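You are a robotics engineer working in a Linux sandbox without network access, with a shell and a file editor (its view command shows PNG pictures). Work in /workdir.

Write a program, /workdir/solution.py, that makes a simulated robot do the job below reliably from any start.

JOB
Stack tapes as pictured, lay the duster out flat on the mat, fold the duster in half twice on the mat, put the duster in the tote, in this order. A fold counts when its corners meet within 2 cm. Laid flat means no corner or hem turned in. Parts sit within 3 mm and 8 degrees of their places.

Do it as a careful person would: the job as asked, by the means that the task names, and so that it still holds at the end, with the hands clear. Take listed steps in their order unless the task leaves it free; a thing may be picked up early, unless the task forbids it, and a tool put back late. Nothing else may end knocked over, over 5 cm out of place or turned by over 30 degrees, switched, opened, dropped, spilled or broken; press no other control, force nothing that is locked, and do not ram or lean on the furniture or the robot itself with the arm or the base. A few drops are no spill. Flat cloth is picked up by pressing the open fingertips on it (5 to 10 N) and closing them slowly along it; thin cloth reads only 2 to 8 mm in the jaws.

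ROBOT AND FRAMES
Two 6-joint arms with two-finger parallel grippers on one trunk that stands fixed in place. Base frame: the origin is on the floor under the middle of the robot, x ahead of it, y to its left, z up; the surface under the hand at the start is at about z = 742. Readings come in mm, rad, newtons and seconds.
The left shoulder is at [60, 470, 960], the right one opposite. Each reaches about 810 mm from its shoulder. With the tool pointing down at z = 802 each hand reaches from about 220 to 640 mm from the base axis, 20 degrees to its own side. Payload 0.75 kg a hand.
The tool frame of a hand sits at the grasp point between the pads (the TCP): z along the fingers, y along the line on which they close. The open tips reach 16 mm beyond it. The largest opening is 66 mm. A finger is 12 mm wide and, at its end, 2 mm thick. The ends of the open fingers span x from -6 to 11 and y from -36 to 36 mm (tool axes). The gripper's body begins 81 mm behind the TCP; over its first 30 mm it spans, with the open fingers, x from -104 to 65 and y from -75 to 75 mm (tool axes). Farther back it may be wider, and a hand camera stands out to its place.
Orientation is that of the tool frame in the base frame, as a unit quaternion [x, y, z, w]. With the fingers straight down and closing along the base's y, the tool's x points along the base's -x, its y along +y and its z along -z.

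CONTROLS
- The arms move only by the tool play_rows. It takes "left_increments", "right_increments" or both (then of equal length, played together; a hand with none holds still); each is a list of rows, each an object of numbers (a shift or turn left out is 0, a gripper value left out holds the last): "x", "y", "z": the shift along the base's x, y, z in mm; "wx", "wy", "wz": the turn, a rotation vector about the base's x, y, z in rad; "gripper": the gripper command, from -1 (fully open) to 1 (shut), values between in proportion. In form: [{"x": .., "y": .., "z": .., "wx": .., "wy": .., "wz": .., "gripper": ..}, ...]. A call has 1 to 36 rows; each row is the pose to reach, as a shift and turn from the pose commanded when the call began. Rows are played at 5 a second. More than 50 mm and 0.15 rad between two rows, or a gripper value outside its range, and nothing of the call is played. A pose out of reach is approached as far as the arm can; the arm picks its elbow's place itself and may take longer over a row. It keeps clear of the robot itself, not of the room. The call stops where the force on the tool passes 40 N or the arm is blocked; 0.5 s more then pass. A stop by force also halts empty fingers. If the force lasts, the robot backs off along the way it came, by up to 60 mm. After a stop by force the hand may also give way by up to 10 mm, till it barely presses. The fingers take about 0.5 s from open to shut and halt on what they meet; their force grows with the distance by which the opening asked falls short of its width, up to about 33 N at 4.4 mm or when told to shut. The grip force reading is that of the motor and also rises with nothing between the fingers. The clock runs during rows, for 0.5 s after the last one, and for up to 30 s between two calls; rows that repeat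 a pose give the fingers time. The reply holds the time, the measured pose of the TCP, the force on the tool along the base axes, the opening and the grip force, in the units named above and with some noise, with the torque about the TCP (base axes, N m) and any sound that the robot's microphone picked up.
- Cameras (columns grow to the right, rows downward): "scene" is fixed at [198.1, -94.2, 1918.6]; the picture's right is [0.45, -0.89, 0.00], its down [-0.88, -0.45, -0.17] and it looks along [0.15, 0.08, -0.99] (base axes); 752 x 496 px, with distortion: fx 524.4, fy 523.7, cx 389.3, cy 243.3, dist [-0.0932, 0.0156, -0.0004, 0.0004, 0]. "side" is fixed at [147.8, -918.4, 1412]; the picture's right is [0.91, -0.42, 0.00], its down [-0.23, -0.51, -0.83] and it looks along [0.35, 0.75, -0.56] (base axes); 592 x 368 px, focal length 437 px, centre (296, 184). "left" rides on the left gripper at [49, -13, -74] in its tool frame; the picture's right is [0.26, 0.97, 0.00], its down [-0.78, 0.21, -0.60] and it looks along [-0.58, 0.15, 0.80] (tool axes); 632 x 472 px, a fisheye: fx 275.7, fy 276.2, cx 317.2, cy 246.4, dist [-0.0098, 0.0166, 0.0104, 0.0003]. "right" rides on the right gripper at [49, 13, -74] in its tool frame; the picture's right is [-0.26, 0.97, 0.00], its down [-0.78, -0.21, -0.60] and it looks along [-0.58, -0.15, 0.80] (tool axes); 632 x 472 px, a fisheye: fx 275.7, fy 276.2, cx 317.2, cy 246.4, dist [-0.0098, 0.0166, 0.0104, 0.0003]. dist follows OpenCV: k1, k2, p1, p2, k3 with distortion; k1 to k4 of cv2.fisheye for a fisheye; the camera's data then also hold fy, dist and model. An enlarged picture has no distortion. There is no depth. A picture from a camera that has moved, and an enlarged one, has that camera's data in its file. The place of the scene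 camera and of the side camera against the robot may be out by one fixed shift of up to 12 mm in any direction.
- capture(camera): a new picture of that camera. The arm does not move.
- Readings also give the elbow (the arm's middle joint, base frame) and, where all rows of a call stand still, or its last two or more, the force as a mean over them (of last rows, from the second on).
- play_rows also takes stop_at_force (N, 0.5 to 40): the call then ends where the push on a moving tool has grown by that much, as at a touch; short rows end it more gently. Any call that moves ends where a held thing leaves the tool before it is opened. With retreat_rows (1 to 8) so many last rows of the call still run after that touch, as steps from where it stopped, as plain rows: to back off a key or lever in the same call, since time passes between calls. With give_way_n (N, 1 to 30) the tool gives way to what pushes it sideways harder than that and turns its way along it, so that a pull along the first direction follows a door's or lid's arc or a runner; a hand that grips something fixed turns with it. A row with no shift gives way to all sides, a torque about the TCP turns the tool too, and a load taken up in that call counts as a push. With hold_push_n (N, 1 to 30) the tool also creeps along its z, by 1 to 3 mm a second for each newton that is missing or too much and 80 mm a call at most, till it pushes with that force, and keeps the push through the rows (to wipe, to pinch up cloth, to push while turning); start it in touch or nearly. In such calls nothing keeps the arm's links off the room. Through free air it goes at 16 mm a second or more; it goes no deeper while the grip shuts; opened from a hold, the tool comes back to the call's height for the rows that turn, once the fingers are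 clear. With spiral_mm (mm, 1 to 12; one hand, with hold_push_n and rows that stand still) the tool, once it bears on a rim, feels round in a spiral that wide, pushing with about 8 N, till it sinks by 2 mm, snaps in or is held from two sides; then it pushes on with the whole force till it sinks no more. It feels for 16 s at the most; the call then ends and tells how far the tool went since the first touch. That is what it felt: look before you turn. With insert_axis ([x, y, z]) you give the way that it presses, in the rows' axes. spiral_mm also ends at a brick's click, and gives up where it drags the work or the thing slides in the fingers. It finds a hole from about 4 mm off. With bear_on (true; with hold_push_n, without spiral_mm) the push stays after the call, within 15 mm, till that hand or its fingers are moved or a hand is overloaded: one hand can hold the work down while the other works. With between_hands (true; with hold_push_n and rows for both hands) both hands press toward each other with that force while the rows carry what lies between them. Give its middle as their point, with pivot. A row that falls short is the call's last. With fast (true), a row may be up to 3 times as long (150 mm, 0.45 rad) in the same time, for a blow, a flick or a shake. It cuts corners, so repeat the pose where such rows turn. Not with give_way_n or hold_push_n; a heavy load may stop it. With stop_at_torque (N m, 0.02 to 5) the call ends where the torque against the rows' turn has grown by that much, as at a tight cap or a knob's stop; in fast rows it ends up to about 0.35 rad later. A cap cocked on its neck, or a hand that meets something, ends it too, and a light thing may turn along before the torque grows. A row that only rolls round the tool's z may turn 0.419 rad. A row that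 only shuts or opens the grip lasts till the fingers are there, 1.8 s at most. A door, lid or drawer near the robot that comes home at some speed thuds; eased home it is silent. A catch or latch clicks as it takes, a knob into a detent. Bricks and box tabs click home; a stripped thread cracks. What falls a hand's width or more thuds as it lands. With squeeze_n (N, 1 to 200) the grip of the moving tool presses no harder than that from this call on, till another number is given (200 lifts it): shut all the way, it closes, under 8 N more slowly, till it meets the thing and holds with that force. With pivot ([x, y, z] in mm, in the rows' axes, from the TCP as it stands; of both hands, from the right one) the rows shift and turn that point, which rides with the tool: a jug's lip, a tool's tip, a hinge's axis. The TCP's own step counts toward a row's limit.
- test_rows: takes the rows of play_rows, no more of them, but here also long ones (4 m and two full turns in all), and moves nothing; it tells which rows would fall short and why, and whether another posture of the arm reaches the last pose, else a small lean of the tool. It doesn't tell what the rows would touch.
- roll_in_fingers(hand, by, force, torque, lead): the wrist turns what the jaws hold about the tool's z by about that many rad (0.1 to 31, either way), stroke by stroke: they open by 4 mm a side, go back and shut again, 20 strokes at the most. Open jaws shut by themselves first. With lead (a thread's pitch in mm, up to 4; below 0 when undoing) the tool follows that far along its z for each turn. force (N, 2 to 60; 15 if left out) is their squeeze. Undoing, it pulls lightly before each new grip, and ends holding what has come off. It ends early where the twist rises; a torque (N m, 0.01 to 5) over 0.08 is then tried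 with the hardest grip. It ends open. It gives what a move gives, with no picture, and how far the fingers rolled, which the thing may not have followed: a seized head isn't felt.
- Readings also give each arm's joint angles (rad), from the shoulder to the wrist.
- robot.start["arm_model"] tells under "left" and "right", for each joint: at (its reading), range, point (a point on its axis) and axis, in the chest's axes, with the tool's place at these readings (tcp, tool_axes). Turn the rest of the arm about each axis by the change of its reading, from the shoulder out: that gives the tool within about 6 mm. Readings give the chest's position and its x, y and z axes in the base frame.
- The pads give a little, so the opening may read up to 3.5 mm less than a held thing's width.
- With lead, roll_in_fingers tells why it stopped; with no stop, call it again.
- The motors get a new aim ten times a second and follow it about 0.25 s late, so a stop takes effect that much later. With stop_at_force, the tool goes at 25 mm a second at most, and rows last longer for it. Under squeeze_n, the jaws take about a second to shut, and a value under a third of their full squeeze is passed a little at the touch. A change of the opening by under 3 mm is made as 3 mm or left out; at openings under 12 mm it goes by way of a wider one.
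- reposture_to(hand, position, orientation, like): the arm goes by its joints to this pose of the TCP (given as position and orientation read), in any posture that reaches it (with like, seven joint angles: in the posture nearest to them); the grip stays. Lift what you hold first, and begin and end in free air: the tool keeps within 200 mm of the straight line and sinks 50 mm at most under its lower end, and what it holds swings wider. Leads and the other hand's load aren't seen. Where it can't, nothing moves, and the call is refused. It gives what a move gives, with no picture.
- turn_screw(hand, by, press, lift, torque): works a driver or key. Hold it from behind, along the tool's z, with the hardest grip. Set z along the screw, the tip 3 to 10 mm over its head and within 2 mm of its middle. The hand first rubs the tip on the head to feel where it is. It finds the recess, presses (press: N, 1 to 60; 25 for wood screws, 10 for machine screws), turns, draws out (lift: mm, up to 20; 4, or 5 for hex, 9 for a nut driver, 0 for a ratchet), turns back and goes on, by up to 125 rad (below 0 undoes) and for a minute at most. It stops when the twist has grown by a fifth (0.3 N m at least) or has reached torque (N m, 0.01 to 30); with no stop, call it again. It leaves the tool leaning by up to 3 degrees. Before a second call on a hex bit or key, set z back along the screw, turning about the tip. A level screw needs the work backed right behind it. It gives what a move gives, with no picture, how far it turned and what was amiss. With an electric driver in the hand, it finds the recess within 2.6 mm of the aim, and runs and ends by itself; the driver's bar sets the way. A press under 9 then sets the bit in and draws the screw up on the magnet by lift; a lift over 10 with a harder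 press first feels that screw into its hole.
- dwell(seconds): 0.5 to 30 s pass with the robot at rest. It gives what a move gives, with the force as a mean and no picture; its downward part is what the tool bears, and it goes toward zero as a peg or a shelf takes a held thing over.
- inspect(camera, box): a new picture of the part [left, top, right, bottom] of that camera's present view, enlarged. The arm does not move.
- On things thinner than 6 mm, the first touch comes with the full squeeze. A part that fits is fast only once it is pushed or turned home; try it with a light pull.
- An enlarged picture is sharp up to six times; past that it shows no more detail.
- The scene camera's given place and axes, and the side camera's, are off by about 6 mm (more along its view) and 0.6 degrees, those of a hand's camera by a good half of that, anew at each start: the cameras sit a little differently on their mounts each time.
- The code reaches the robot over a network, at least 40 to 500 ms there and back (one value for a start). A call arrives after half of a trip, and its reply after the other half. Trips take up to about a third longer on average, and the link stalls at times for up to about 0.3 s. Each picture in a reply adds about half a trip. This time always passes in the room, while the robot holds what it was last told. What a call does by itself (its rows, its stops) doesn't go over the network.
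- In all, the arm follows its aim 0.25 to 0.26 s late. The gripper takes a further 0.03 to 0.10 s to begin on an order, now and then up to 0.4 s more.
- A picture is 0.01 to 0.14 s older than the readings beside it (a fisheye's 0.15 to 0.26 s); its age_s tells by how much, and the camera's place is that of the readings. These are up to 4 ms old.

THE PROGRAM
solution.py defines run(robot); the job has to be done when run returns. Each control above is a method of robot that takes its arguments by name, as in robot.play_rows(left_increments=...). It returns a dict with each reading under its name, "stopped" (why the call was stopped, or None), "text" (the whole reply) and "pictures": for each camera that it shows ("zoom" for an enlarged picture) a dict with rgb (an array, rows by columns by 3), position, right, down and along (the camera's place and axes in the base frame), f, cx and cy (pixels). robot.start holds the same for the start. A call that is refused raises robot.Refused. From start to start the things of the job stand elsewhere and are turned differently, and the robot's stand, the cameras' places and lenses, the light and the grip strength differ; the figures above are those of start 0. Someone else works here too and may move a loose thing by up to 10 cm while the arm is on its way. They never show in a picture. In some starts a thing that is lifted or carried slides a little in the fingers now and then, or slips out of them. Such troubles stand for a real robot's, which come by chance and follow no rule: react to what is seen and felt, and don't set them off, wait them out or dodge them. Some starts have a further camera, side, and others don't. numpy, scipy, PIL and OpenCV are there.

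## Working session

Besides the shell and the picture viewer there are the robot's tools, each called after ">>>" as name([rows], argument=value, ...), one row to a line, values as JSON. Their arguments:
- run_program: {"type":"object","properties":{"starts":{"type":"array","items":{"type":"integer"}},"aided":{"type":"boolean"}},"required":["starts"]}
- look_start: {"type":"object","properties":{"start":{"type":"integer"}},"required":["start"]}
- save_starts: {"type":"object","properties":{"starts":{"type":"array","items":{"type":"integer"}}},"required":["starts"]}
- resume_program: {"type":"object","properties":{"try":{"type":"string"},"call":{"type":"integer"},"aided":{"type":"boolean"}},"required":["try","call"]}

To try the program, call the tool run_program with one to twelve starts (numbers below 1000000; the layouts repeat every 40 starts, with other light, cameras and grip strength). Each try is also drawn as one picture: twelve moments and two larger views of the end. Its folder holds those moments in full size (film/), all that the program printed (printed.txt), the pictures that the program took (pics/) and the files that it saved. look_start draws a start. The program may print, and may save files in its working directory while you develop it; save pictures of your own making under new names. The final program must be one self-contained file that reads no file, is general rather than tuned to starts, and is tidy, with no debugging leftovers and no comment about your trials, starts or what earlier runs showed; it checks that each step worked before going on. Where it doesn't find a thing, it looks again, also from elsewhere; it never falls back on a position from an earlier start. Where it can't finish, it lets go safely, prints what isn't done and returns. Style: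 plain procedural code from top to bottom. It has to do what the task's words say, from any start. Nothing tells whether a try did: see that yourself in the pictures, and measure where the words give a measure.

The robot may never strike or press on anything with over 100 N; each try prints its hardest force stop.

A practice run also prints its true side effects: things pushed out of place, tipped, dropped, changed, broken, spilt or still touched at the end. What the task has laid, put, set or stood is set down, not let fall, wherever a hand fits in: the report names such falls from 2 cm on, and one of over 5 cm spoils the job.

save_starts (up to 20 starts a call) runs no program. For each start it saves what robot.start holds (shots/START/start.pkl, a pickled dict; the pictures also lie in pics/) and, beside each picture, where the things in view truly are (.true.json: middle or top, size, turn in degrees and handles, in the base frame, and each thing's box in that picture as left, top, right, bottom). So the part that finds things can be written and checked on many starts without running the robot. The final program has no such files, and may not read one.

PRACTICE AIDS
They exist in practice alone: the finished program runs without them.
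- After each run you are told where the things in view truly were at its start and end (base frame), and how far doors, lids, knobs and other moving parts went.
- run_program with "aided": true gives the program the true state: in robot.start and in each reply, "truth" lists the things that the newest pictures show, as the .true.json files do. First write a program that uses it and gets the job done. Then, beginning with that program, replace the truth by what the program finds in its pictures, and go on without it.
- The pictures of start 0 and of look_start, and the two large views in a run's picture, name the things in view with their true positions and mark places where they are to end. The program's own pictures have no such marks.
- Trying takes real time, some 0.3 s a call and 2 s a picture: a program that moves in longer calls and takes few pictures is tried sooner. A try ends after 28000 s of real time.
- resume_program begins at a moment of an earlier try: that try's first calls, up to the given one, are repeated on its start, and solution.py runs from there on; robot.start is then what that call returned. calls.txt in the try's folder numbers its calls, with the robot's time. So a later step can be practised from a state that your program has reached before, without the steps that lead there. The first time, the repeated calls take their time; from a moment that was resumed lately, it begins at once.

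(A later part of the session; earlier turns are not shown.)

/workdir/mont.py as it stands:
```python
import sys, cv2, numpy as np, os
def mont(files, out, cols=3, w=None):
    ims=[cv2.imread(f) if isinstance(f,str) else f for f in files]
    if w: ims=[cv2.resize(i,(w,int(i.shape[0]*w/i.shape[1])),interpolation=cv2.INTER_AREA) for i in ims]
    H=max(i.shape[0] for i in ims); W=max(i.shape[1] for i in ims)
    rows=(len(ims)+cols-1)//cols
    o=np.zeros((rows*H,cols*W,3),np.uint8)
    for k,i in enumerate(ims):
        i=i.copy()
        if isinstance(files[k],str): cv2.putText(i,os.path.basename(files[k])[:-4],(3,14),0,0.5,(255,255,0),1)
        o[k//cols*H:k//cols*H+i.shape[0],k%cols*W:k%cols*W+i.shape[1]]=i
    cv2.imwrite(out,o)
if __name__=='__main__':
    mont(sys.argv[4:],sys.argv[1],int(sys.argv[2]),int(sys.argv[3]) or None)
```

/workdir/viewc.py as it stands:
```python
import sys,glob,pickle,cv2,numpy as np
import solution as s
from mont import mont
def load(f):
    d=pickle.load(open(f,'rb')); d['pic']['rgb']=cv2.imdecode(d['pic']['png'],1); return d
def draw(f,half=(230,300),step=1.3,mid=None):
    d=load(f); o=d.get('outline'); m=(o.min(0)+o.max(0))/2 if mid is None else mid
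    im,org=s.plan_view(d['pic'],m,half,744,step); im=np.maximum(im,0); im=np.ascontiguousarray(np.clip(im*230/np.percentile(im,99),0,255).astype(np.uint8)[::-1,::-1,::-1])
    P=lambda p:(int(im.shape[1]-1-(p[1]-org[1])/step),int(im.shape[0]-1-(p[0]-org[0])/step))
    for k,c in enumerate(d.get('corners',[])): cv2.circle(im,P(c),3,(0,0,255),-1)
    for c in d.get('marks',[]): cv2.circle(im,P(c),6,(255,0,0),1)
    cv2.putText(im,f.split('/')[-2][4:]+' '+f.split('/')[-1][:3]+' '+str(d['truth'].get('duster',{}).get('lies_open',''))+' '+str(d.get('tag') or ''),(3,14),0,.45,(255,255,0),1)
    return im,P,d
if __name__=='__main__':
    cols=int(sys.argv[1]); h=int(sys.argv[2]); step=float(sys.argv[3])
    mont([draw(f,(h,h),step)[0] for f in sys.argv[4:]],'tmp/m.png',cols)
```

```bash
cd /workdir && cat src/e_tapes.py; cat seq.sh r.sh s.sh v.py; nproc; free -g
```

```text
# ---------------------------------------------------------------- seeing the tapes and the tote

def colour_of(rgb):
    """A colour's name, by its hue, which glare does not change."""
    red, green, blue = rgb - rgb.min()
    if max(red, green, blue) < (0.38 if blue > max(red, green) else 0.17) * (rgb.max() + 20):
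        return "black"
    return "blue" if blue > max(red, green) else "green" if green > 2 * red else "red" if red > 2.5 * green else "yellow"


def circle(centre, radius, rotation=np.eye(3), count=48):
    angles = np.linspace(0, 2 * np.pi, count, endpoint=False)
    return centre + radius * np.column_stack([np.cos(angles), np.sin(angles), 0 * angles]) @ rotation.T


def colour_around(pic, centre):
    """The colour of most of the face of a tape whose top has this centre."""
    pixels = project(pic, circle(centre, 23.5))
    colours = np.column_stack([sample(smooth(pic["rgb"][..., i], 1), pixels) for i in range(3)])
    names = [colour_of(rgb) for rgb in colours if np.isfinite(rgb).all()] or [None]
    return max(set(names), key=names.count)


def core_shade(colours):
    """Brightness in which a tape's cardboard core stands out from its face, whatever its colour."""
    return np.log(np.maximum(colours.min(-1), 0) + 15)


def peg_shade(colours):
    """Brightness in which the peg's top stands out from the chamfer round it."""
    return 3 * np.log(np.maximum(colours[..., :2].mean(-1), 0) + 15)


def tape_evidence(shade_at):
    """Along one radius: a core brighter than the hole, and either brighter than the face or a rim further out."""
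    hole, core, face, rim, beyond = (shade_at(radius) for radius in (13.9, 16.7, 19.5, 26.5, 31.5))
    return np.clip(core - hole, -0.3, 0.3) + np.clip(np.maximum(core - face, abs(rim - beyond) - abs(face - rim)), -0.3, 0.3)


def held_tape_evidence(shade_at):
    """Along one radius: a core brighter than the face, whatever shows through the hole."""
    return np.clip(2 * (shade_at(16.7) - shade_at(19.3)), -0.6, 0.6)


def peg_evidence(shade_at):
    """Along one radius: an even top, a darker chamfer and then something else."""
    middle, top, chamfer, beyond = (shade_at(radius) for radius in (7.5, 10.0, 12.7, 15.6))
    return 1.3 * np.clip(top - chamfer - abs(middle - top), -0.3, 0.3) + 0.7 * np.minimum(abs(beyond - chamfer), 0.3)


def find_rings(pic, shade, evidence, middle, half, z):
    """Centres of the round things on the level z near middle that give evidence all round, best first."""
    step, margin = 0.8, 42
    colours, origin = plan_view(pic, middle, np.add(half, margin * step), z, step)
    values = shade(smooth(colours, 0.6))
    rows, columns = np.subtract(values.shape, 2 * margin)

    def shifted(offset):
        row, column = margin + np.round(offset / step).astype(int)
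        return values[row:row + rows, column:column + columns]

    score = smooth(np.mean([evidence(lambda radius: shifted(radius * heading(angle)))
                            for angle in np.linspace(0, 2 * np.pi, 24, endpoint=False)], axis=0), 0.8)
    peaks = np.argwhere((score > 0.33) & (score == cv2.dilate(score, np.ones((51, 51), np.uint8))))
    if DEV.get('scores') is not None: DEV['scores'].append(np.sort(score[score == cv2.dilate(score, np.ones((51, 51), np.uint8))])[::-1][:6])  # DEV
    return [at(origin + step * (peak + margin), z) for peak in sorted(peaks, key=lambda peak: -score[tuple(peak)])]


def fit_ring(pic, shade, radius, centre, rotation, freedoms):
    """Refine the pose of a circle that is bright within; freedoms lists the shifts (0 to 2) and turns (3 to 5) to vary."""
    values = smooth(shade(pic["rgb"].astype(np.float32)), 1.0)

    def posed(free):
        change = np.zeros(6)
        change[freedoms] = free
        return centre + rotation @ change[:3], rotation @ turn(change[3:] / 20)

    def contrast(free):
        place, axes = posed(free)
        inner, outer = (sample(values, project(pic, circle(place, radius + gap, axes))) for gap in (-0.6, 0.6))
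        return np.nan_to_num(np.tanh(1.5 * (inner - outer))).mean()

    free = np.zeros(len(freedoms))
    for size in (2.0, 0.7):
        simplex = np.vstack([free, free + size * np.eye(len(free))])
        free = minimize(lambda v: -contrast(v), free, method="Nelder-Mead",
                        options=dict(initial_simplex=simplex, xatol=0.03, fatol=1e-4)).x
    return (*posed(free), contrast(free))


def find_tapes(pic, middle, half, z=MAT_Z + TAPE_HEIGHT - 1):
    """The centre of each tape's top, by colour."""
    tapes = {}
    for centre in find_rings(pic, core_shade, tape_evidence, middle, half, z):
        tapes.setdefault(colour_around(pic, centre), centre)
    return tapes


def find_tote(pic):
    """The tote's middle and the yaw of its long side, or None."""
    colours, origin = plan_view(pic, on_mat(0, -335), 330, TOTE_RIM_Z, 2.0)
    red, green, blue = np.moveaxis(colours, -1, 0)
    mask = ((blue - red > 0.3 * (blue + 15)) & (blue > green)).astype(np.uint8)
    mask = cv2.morphologyEx(mask, cv2.MORPH_OPEN, np.ones((2, 2), np.uint8))
    for contour in cv2.findContours(mask, cv2.RETR_EXTERNAL, cv2.CHAIN_APPROX_SIMPLE)[0]:
        middle, size, angle = cv2.minAreaRect((origin + 2 * contour[:, 0, ::-1] - 1).astype(np.float32))
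        if max(size) > 200 and DEV.get('scores') is not None: DEV['scores'].append(np.round(size))  # DEV
        if np.allclose(sorted(size)[::-1], 2 * TOTE_HALF, atol=22):
            return np.array(middle), wrap(np.radians(angle + 90 * (size[1] > size[0])), np.pi)
    return None


def tote_point(x, y):
    middle, yaw = state["tote"]
    return middle + x * heading(yaw) + y * across(heading(yaw))


def see_tote():
    """Clear the view and note where the tote stands now."""
    park()
    for pic in (lambda: look("scene"), lambda: look_closely(at(on_mat(0, -335), MAT_Z), 330), lambda: look("right")):
        state["tote"] = find_tote(pic())
        if state["tote"]:
            return
    raise Unfinished("the tote was not found")


def is_stacked(level):
    """Whether the tape of this level shows on the peg."""
    top = at(tote_point(-PEG_OFFSET, 0), TOTE_FLOOR_Z + (level + 1) * TAPE_HEIGHT)
    return colour_around(look_closely(top, 90), top) == TAPE_ORDER[level]


def see_tapes(colour):
    """The loose tapes, searched for until the one of this colour is among them."""
    tapes = {}
    for camera, y in (("scene", 330), ("scene", -160), ("left", 350), ("left", 80), ("right", -100), ("right", -335)):
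        middle = at(on_mat(0, y), MAT_Z)
        if camera in HANDS:
            move({camera: [reaching(camera, at(on_mat(0, y), 940))]}, step=45, rest=2)
        found = find_tapes(look(camera) if camera in HANDS else look_closely(middle, 330), middle, (220, 290))
        tapes.update({name: top for name, top in found.items() if norm(top[:2] - tote_point(-PEG_OFFSET, 0)) > 30})
        park()
        if colour in tapes:
            return tapes
    raise Unfinished("the %s tape was not found" % colour)


# ---------------------------------------------------------------- stacking the tapes

def handover_spot():
    """A place on the mat that both hands reach."""
    return np.array([on_mat(-130, 0)[0], state["shoulder"]["right"][1] + 455])


def tape_grip(hand, top, obstacles):
    """The rotation in which the hand can take the tape with most room for its fingers, or None."""
    obstacles = obstacles[norm(obstacles - top[:2]) > TAPE_RADIUS + 3]
    spot = at(handover_spot(), MAT_Z)
    needed = least_lean(hand, spot, outward(hand, spot), spare=30) if hand == "left" else 0.0
    options = []
    for twist in np.linspace(-1.5, 1.5, 21):
        yaw = outward(hand, top) + twist
        lean = least_lean(hand, at(top, MAT_Z), yaw, most=0.6, spare=14)
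        if lean is not None:
            room = min(norm(obstacles - top[:2] - side * 36 * across(heading(yaw))).min() for side in (-1, 1))
            options.append((max(0, 17 - room) + 2 * abs(twist) + 5 * lean, yaw, max(lean, needed)))
    return tool(*min(options)[1:]) if options else None


def obstacles_round(colour, tapes):
    """Points on the outline of everything that a finger should not land on."""
    walls = [(-160, -115), (160, -115), (160, 115), (-160, 115), (-160, -115), (-70, -115), (-70, 115)]
    parts = [line(tote_point(*a), tote_point(*b), 60) for a, b in zip(walls, walls[1:])]
    parts.append(circle(at(tote_point(-PEG_OFFSET, 0), 0), TAPE_RADIUS)[:, :2])
    parts += [circle(top, TAPE_RADIUS)[:, :2] for name, top in tapes.items() if name != colour]
    duster = cloth_outline(state["scene"], on_mat(0, 100), (260, 560))
    return np.vstack(parts + ([] if duster is None else [duster]))


def holds_tape(hand):
    return 50 < grip_width(hand) < 61


def held_tape(hand):
    """The pose of the held tape's top."""
    place, rotation = where(hand)
    return place + rotation @ state["held"][0], rotation @ state["held"][1]


def note_held_tape(hand, top, axes):
    place, rotation = where(hand)
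    state["held"] = rotation.T @ (top - place), rotation.T @ axes


def measure_held_tape(hand, pic):
    """See how the tape sits in the fingers now."""
    top, axes = held_tape(hand)
    guesses = [centre for drop in (0, 4, 8, 12, -4)
               for centre in find_rings(pic, core_shade, held_tape_evidence, top, 14, top[2] - drop)[:1]]
    fits = [fit_ring(pic, core_shade, CORE_RADIUS, centre, axes, [0, 1, 2, 4]) for centre in guesses]
    if fits:
        note_held_tape(hand, *max(fits, key=lambda fit: fit[2])[:2])
    note('held', hand, len(fits), state['held'][0], np.degrees(np.arcsin(state['held'][1][0, 2])).round(1), [round(float(f[2]), 2) for f in fits])  # DEV


def tape_pose(hand, xy, z):
    """The hand's pose that holds the tape level over xy with its underside at z."""
    rotation = turn(outward(hand, xy) * UP) @ state["held"][1].T
    return at(xy, z + TAPE_HEIGHT) - rotation @ state["held"][0], rotation


def carry_tape(hand, stops, step=30.0, rest=0, **options):
    """Take the tape through stops (xy, underside); tells whether it is still held."""
    move({hand: [tape_pose(hand, *stop) for stop in stops]}, step, rest, **options)
    return holds_tape(hand)


def underside(hand):
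    return held_tape(hand)[0][2] - TAPE_HEIGHT


def pick_tape(hand, colour, tapes):
    """Grip the tape across its rim; tells whether that worked."""
    for _ in range(4):
        top = tapes[colour]
        rotation = tape_grip(hand, top, obstacles_round(colour, tapes))
        if rotation is None:
            return False
        route = [reaching(hand, at(top, 860), yaw_of(rotation))] if tip(hand)[2] > 860 else []
        move({hand: route + [tip_pose(top + 42 * UP, rotation)]}, rest=1, widths={hand: OPENING})
        seen = find_tapes(look(hand), top, 130)
        note('pick', hand, colour, top, seen.get(colour), 'twist %.2f' % wrap(yaw_of(rotation) - outward(hand, top)), 'lean %.2f' % norm(tilt_of(rotation)))  # DEV
        if colour not in seen:
            return False
        tapes.update(seen)
        if norm(seen[colour] - top) < 10:
            break
    else:
        return False
    top = tapes[colour]
    grip = at(top[:2] + 1.5 * heading(outward(hand, top)), top[2] - 15)
    trust_reading(hand)
    move({hand: [tip_pose(grip + 25 * UP, rotation)]}, step=12, rest=1)
    settle({hand: tip_pose(grip + 23 * UP, rotation)}, 2.0, 5.0, 2)
    trust_reading(hand)
    move({hand: [tip_pose(grip, rotation)]}, step=12, rest=1)
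    show(hand, 'round tape %s' % grip)  # DEV
    if tip(hand)[2] > grip[2] + 6:
        return False
    set_grip({hand: 0.0}, 3)
    note_held_tape(hand, top, turn(yaw_of(rotation) * UP))
    return holds_tape(hand)


def lower_tape(hand, xy, z):
    """Lower the held tape until its underside rests at z; tells whether it got there."""
    for _ in range(3):
        state["aim"][hand][0][2] = read_pose(hand)[0][2]
        if not carry_tape(hand, [(xy, z - 1.5)], 10, 1, stop_at_force=20):
            return False
        show(hand, 'lowered %.1f' % (underside(hand) - z))  # DEV
        if underside(hand) < z + 3:
            return True
    return False


def hand_over_tape():
    """The left hand sets its tape down where the right one reaches it."""
    spot, here = handover_spot(), held_tape("left")[0][:2]
    if not carry_tape("left", [(here, MAT_Z + 50), ((spot[0], 0.7 * here[1] + 0.3 * spot[1]), MAT_Z + 42), (spot, MAT_Z + 30)], rest=1):
        return False
    measure_held_tape("left", look("left"))
    return lower_tape("left", spot, MAT_Z) or holds_tape("left")


def find_peg():
    """With a tape in the right hand, look straight down on the peg; its place, or None."""
    rough = tote_point(-PEG_OFFSET, 0)
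    view, here = rough + 45 * heading(outward("right", rough)), held_tape("right")[0][:2]
    beside = view + unit(here - view) * min(norm(here - view), 170)
    way = [(here, MAT_Z + 50), (beside, MAT_Z + 60)] if underside("right") < PEG_TOP_Z else []
    if not carry_tape("right", way + [(beside if way else here, PEG_TOP_Z + 35), (view, PEG_TOP_Z + 24)], rest=1):
        return None
    pic = look("right")
    measure_held_tape("right", pic)
    keep_pic('peg', pic)  # DEV
    for centre in find_rings(pic, peg_shade, peg_evidence, rough, 20, PEG_TOP_Z):
        return fit_ring(pic, peg_shade, PEG_TOP_RADIUS, centre, np.eye(3), [0, 1])[0][:2]
    return None


def thread_tape(level):
    """Slide the right hand's tape down the peg onto the stack; tells whether it got there."""
    for _ in range(4):
        peg = find_peg()
        note('peg', peg, tote_point(-PEG_OFFSET, 0))  # DEV
        if not holds_tape("right"):
            return False
        if peg is None:
            carry_tape("right", [(on_mat(-100, -100), PEG_TOP_Z + 30)])
            state["tote"] = find_tote(look("scene")) or state["tote"]
            continue
        trust_reading("right")
        carry_tape("right", [(peg, PEG_TOP_Z + 12)], 20, 1)
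        settle({"right": tape_pose("right", peg, PEG_TOP_Z + 7)}, 1.2, 4.0, 3)
        trust_reading("right")
        note('over peg', held_tape('right')[0] - at(peg, PEG_TOP_Z + 19))  # DEV
        if not carry_tape("right", [(peg, PEG_TOP_Z - 12)], 7, 1, stop_at_force=15):
            return False
        note('on peg', held_tape('right')[0] - at(peg, PEG_TOP_Z + 19)); show('right')  # DEV
        if underside("right") < PEG_TOP_Z - 7 and lower_tape("right", peg, TOTE_FLOOR_Z + level * TAPE_HEIGHT):
            return True
        carry_tape("right", [(held_tape("right")[0][:2], PEG_TOP_Z + 40)], 15)
    if holds_tape("right"):
        carry_tape("right", [(handover_spot(), PEG_TOP_Z + 30), (handover_spot(), MAT_Z + 25)])
        lower_tape("right", handover_spot(), MAT_Z)
    return False


def leave_tape(hand):
    """Open the hand and lift it straight off."""
    if grip_width(hand) < 62:
        set_grip({hand: OPENING}, 2)
    here, yaw = tip(hand), yaw_of(aimed(hand)[1])
    move({hand: [raised(aimed(hand), 40), reaching(hand, at(here, max(here[2] + 40, 875)), yaw)]}, step=25)


def stack_tape(level):
    colour = TAPE_ORDER[level]
    for _ in range(8):
        see_tote()
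        if is_stacked(level):
            return
        state["scene"] = look("scene")
        tapes = see_tapes(colour)
        top = tapes[colour]
        if least_lean("right", at(top, MAT_Z), outward("right", top), most=0.2, spare=8) is None:
            passed = pick_tape("left", colour, tapes) and hand_over_tape()
            leave_tape("left")
            if not passed:
                continue
            tapes[colour] = at(handover_spot(), MAT_Z + TAPE_HEIGHT)
            park()
        if pick_tape("right", colour, tapes):
            thread_tape(level)
        leave_tape("right")
    raise Unfinished("the %s tape could not be put on the peg" % colour)


#!/bin/bash
# seq.sh RUN : one line a start
for d in runs/$1_*; do echo -n "${d#runs/???_start}: "; grep -E "cloth open|ACTION|tail|taut|GIVE|stopped|FLAT|F1|F2|END|PAIRS" $d/notes.txt | sed -E -e 's/^\[([0-9]*)[^]]*\] /\1|/; s/([0-9]*)\|cloth open 0?([0-9.]*).*/\2@\1/; s/^[0-9]*\|//; s/ACTION //; s/taut ([0-9]*) away (.).*/S\1\2/; s/tail /t/; s/GIVE UP.*/GU/; s/stopped: stopped in row [0-9]* \((.)[a-z ]*\): (the held|.{12}).*/<\1 \2>/; s/PAIRS \[\(\[[^]]*\], ([0-9]*)\), \(\[[^]]*\], ([0-9]*).*/P\1,\2/; s/(FLAT|F1|F2|END) \[\[.*spread /\1:/; s/(F.) ok (.).*/\1\2/' | tr '\n' ' '; echo; done
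#!/bin/bash
# r.sh COLS SIZE [SKIP]: notes and pictures of the newest run
cd /workdir; d=$(ls -d runs/* | tail -n 1); echo $d
grep -v -e '  got' ${NOBED:+-e ' bed '} $d/notes.txt | cut -c1-${CUT:-190}; python3 v.py $1 $2 $(ls $d/*_{p_*,cloth}.pkl 2>/dev/null | sort | tail -n +${3:-1})
#!/bin/bash
# s.sh N COLS SIZE PATTERN : notes and pictures of the newest N runs
cd /workdir; date; ds=$(ls -d runs/* | tail -n $1)
for d in $ds; do echo $d; grep -E "${G:-VARI|hold|lifted| low|spread|corner|GIVE|stopped|behind|said|swept|PAIRS|Error}" $d/notes.txt | sed -e 's/^\[\([0-9]*\)[^]]*\]/\1/; s/ lag.*F \[/ F [/' | cut -c1-${CUT:-170}; done
python3 v.py $2 $3 $(for d in $ds; do ls $d/*.pkl | grep -E "$4" | head -n $2; done)
import sys,glob,cv2,numpy as np
from viewc import load,draw
from mont import mont
# v.py COLS SIZE files : cloth plan views and raw pictures in one montage
size=int(sys.argv[2]); ims=[]
for f in sys.argv[3:]:
    if f.endswith('_cloth.pkl'): im=draw(f,(215,215),430/size)[0]
    elif f.endswith('.png'): im=cv2.imread(f)
    else:
        d=load(f); im=d['pic']['rgb'][:,:,::-1].astype(np.float32); im=np.ascontiguousarray(np.clip(im*235/np.percentile(im,99.5),0,255).astype(np.uint8))
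        cv2.putText(im,f.split('/')[-2][:3]+' '+f.split('/')[-1][:-4],(3,24),0,.8,(255,255,0),2)
    k=size/max(im.shape[:2]); ims.append(cv2.resize(im,None,fx=k,fy=k,interpolation=cv2.INTER_AREA))
mont(ims,'tmp/m.png',int(sys.argv[1]))
2
               total        used        free      shared  buff/cache   available
Mem:               3           0           3           0           0           3
Swap:              0           0           0
```

```bash
cd /workdir && cat tmp/lay.py; python3 tmp/lay.py 067 F1,held,released,ironed,F2,held,rim,END | cut -c1-220 | head -60; ls runs/067_start3/*.pkl | xargs -n1 basename | tr '\n' ' '
```

```text
import sys,glob,re,ast,numpy as np
np.set_printoptions(suppress=True,linewidth=220,precision=0)
keys=sys.argv[2].split(',') if len(sys.argv)>2 else ['F1','ironed','F2','END']
def fmt(a): return '(%3.0f %3.0f %2.0f)'%tuple(a)
for d in sorted(glob.glob('runs/%s_*'%sys.argv[1]),key=lambda s:int(s.split('start')[1])):
    cyc=[];cur=None
    for l in open(d+'/notes.txt'):
        m=re.match(r'\[(\d+) [^]]*\] (\w+) (\[\[.*\]\]) spread',l)
        if m:
            if m[2]=='FLAT': cur={'n':m[1]};cyc.append(cur)
            if cur is not None: cur.setdefault(m[2],np.array(ast.literal_eval(m[3]),float))
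        m=re.match(r'\[(\d+) [^]]*\] (SWEEP|hold) (.*)',l)
        if m and cur is not None: cur[m[2]]=m[3]
    for c in cyc:
        if 'F1' not in c or 'mid' not in c: continue
        top=np.argsort(-c['mid'][:,2])[:2]; bot=np.argsort(-c['mid'][:,2])[2:]
        L2,L3=sorted(top,key=lambda i:-c['F1'][i,0]); L1,L4=sorted(bot,key=lambda i:-c['F1'][i,0])
        s='%2s@%4s %s %s '%(d.split('start')[1],c['n'],c.get('SWEEP',''),c.get('hold','')[:4])
        for k in keys:
            if k not in c: continue
            p=c[k]; z=np.array([0,0,743.])
            rel=lambda a,b: np.r_[(p[a]-p[b])[:2],p[a,2]-743]
            if k in('F1','held'): s+='| %s 2-1%s z1 %2.0f 3-4%s z4 %2.0f '%(k,fmt(rel(L2,L1)),p[L1,2]-743,fmt(rel(L3,L4)),p[L4,2]-743)
            else:
                q=p[[L1,L2,L3,L4]]; D=np.linalg.norm(q[:,None]-q[None],axis=-1); H=np.linalg.norm((q[:,None]-q[None])[...,:2],axis=-1)
                s+='| %s %s%s%s all %2.0f adj %2.0f '%(k,fmt(rel(L2,L1)),fmt(rel(L3,L1)),fmt(rel(L4,L1)),D.max(),max(H[0,1],H[1,2],H[2,3],H[3,0]))
        print(s)
 0@ 327 44 0.08 40.2 | F1 2-1( -8 -15  2) z1  2 3-4( -6   5  8) z4  2 | held 2-1( -8 -15  3) z1  2 3-4(  6  14 32) z4 21 | released (  0   2  1)(-31  17 31)(-53   0 36) all 64 adj 53 | ironed (  0   9  1)( -4  21 14)(-13
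 1@ 423 44 0.15 37.2 | F1 2-1(-14   5 12) z1 13 3-4( -7 -14 10) z4  0 | held 2-1(-14   6 10) z1 13 3-4( 21 -19 58) z4  0 | released (-20   8  6)(-35 -13 40)(-158 -129 12) all 204 adj 204 | ironed (-17   4  4)(-29  -9 30)
 1@ 857 44 0.15 38.3 | F1 2-1(  8  10  0) z1  0 3-4( 14  -4 14) z4  6 | held 2-1(  9  10  0) z1  0 3-4( -1   0 54) z4 35 | released (  0  13 11)(-11   0 18)(-31  -6 16) all 37 adj 32 | ironed (  8   9  1)( -2   6  3)(-20
 2@ 273 52 0.08 47.8 | F1 2-1(-13 -15  2) z1  7 3-4(  6   9  0) z4  0 | held 2-1(-12 -15  1) z1  6 3-4( -5  11 43) z4 26 | released (-11 -15  2)(-58 -14 53)(-70 -26 28) all 78 adj 75 | ironed (  9 -17  0)(-22   1 40)(-17
 3@ 276 52 0.08 47.2 | F1 2-1( -2  -6  8) z1  0 3-4( -3  -7  6) z4  7 | held 2-1( -1  -6  9) z1  0 3-4( -1 -14 67) z4 48 | released ( -1  -5 10)(-13 -13  8)(-34  -6  8) all 35 adj 35 | ironed ( -1  -3  9)(-10 -10  7)(-25
 3@ 660 52 0.15 46.8 | F1 2-1(-14   5  0) z1  0 3-4(  8 -16  3) z4  5 | held 2-1(-15   8  0) z1  0 3-4(  2 -15 40) z4 46 | released (-17   7  0)(-30 -21 28)(-53  -7 28) all 60 adj 53 | ironed (-12   9  0)(  4  -6 11)( -8
 5@ 402 52 0.15 49.0 | F1 2-1( -9  -2  2) z1  0 3-4(  6   0  8) z4  7 | held 2-1( -9  -2  2) z1  0 3-4( -1   4 42) z4 28 | released ( -9  -2  2)(-61   3 25)(-68   0 20) all 71 adj 68 | ironed ( -1   1  1)(-10  -7 15)(-22
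 5@ 622 52 0.15 43.5 | F1 2-1(-14   0 15) z1  4 3-4( -4  -6  5) z4  9 | held 2-1(-14   0 16) z1  4 3-4(  4   3 43) z4 29 | released (-16   2 13)(-15   7 16)(-41   0 27) all 47 adj 41 | ironed ( -9   2  8)( -4   6 15)(-17
 6@ 353 44 0.15 39.1 | F1 2-1( -8   2 13) z1  3 3-4(  6 -15  3) z4  0 | held 2-1(-14   2 13) z1  8 3-4(  1 -16 57) z4 52 | released (-13   3 13)(-33 -17 19)(-38  -5 17) all 39 adj 38 | ironed (-12   5 10)(-21 -13 14)(-31
 6@ 691 52 0.08 44.6 | F1 2-1( -2   6 10) z1 13 3-4( -3   2 12) z4  0 | held 2-1( -1  10  8) z1 13 3-4(  3   0 42) z4 41 | released (-19   8  0)(-38  -8 22)(-58  -9 27) all 62 adj 59 | ironed (-20   7  0)( -3  -8  3)(-24
 6@1153 52 0.08 48.2 | F1 2-1(-11 -13 13) z1 11 3-4( -4  -8  9) z4  1 | held 2-1(-11 -14 13) z1 11 3-4(  1  -7 68) z4 41 | released (-12  -8  3)(-10  -8 18)(-49  -2 25) all 50 adj 49 | ironed (-19 -14  3)( -6 -12 13)(-24
 7@ 255 52 0.15 48.2 | F1 2-1(-13   1  2) z1  0 3-4(  9   0 14) z4  8 | held 2-1(-17   2  1) z1  0 3-4( -4  10 61) z4 49 | released (-24   6  1)(-13 -20  8)(-37 -28 11) all 48 adj 46 | ironed (-20   8  0)( -1 -14  2)(-32
 7@ 714 44 0.08 39.8 | F1 2-1( -8  -3  4) z1 11 3-4( 10   0  2) z4  0 | held 2-1( -8  -3  4) z1 11 3-4(  8   1 43) z4 30 | released ( -8  -3  5)(-30 -18 30)(-40 -12 30) all 46 adj 42 | ironed ( -7   3  8)( -4 -12 19)(-10
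 9@ 414 52 0.08 48.3 | F1 2-1( -8   9  1) z1  4 3-4( -4  -6  7) z4 11 | held 2-1(-14   9  0) z1  6 3-4( -1   5 45) z4 39 | released (-12  11  0)(-28  27 25)(-37  25 25) all 48 adj 45 | ironed (-12   8  0)( -3  24 13)(-17
10@ 415 52 0.15 48.5 | F1 2-1(-20 -12 13) z1  1 3-4(  3   4  6) z4  4 | held 2-1(-18 -12 12) z1  1 3-4(  2  -1 36) z4 33 | released (-18 -11  8)( -3  -7 14)(-21  -8 12) all 25 adj 22 | ironed (-17  -4 11)(  4  -7  6)(-11
10@ 837 44 0.15 38.6 | F1 2-1(-12  -5 16) z1  4 3-4( -3  -1  6) z4  5 | held 2-1(-14  -5 16) z1  4 3-4(  4   2 41) z4 32 | released (-11  -4 15)(-42 -10 41)(-42  -3 35) all 58 adj 42 | ironed ( -4   0  7)(  8  10  6)(  3
17@ 896 44 0.08 41.9 | F1 2-1(-13   0 31) z1  0 3-4(  4  14 30) z4  7 | held 2-1(-15  -3 28) z1  0 3-4(  7  15 81) z4 39 | released (-14  10 17)(-34  15 55)(-50   6 19) all 66 adj 50 | ironed ( -5   4 17)(-48  45 32)(-49
054_peg.pkl 101_peg.pkl 137_peg.pkl 170_peg.pkl 182_cloth.pkl 182_state.pkl 199_cloth.pkl 199_state.pkl 226_cloth.pkl 226_state.pkl 254_cloth.pkl 254_state.pkl 271_cloth.pkl 271_state.pkl 295_mid.pkl 297_p_left.pkl 298_p_right.pkl 301_low.pkl 307_cloth.pkl 307_state.pkl 308_p_top.pkl 309_p_top.pkl 327_cloth.pkl 327_state.pkl 328_p_top.pkl 329_p_top.pkl 347_cloth.pkl 347_state.pkl 348_p_top.pkl 349_p_top.pkl 373_held.pkl 376_p_behind.pkl 379_mid.pkl 381_p_left.pkl 382_p_right.pkl 385_low.pkl 389_p_a.pkl 399_p_b.pkl 405_cloth.pkl 405_state.pkl 406_p_top.pkl 422_cloth.pkl 422_state.pkl 423_p_top.pkl 440_cloth.pkl 440_state.pkl 441_p_top.pkl 461_held.pkl 463_p_tote.pkl 472_cloth.pkl 472_state.pkl 473_p_top.pkl 493_cloth.pkl 493_state.pkl 511_cloth.pkl 511_state.pkl 516_cloth.pkl 516_state.pkl 546_cloth.pkl 546_state.pkl 572_cloth.pkl 572_state.pkl 596_cloth.pkl 596_state.pkl 613_cloth.pkl 613_state.pkl 627_cloth.pkl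 627_state.pkl 641_cloth.pkl 641_state.pkl 655_cloth.pkl 655_state.pkl 681_mid.pkl 683_p_left.pkl 684_p_right.pkl 687_low.pkl 693_cloth.pkl 693_state.pkl 694_p_top.pkl 695_p_top.pkl 713_cloth.pkl 713_state.pkl 714_p_top.pkl 715_p_top.pkl 737_held.pkl 740_p_behind.pkl 743_mid.pkl 745_p_left.pkl 746_p_right.pkl 749_low.pkl 753_p_a.pkl 763_p_b.pkl 769_cloth.pkl 769_state.pkl 770_p_top.pkl 785_cloth.pkl 785_state.pkl 786_p_top.pkl 806_held.pkl 808_p_tote.pkl 817_cloth.pkl 817_state.pkl 818_p_top.pkl 
```

```bash
cd /workdir && python3 v.py 4 390 runs/067_start3/{389_p_a,399_p_b,406_p_top,473_p_top}.pkl runs/067_start3/{753_p_a,763_p_b,770_p_top,818_p_top}.pkl $(ls runs/067_start10/*_p_{a,b}.pkl | sort)
```

```text
(no output)
```

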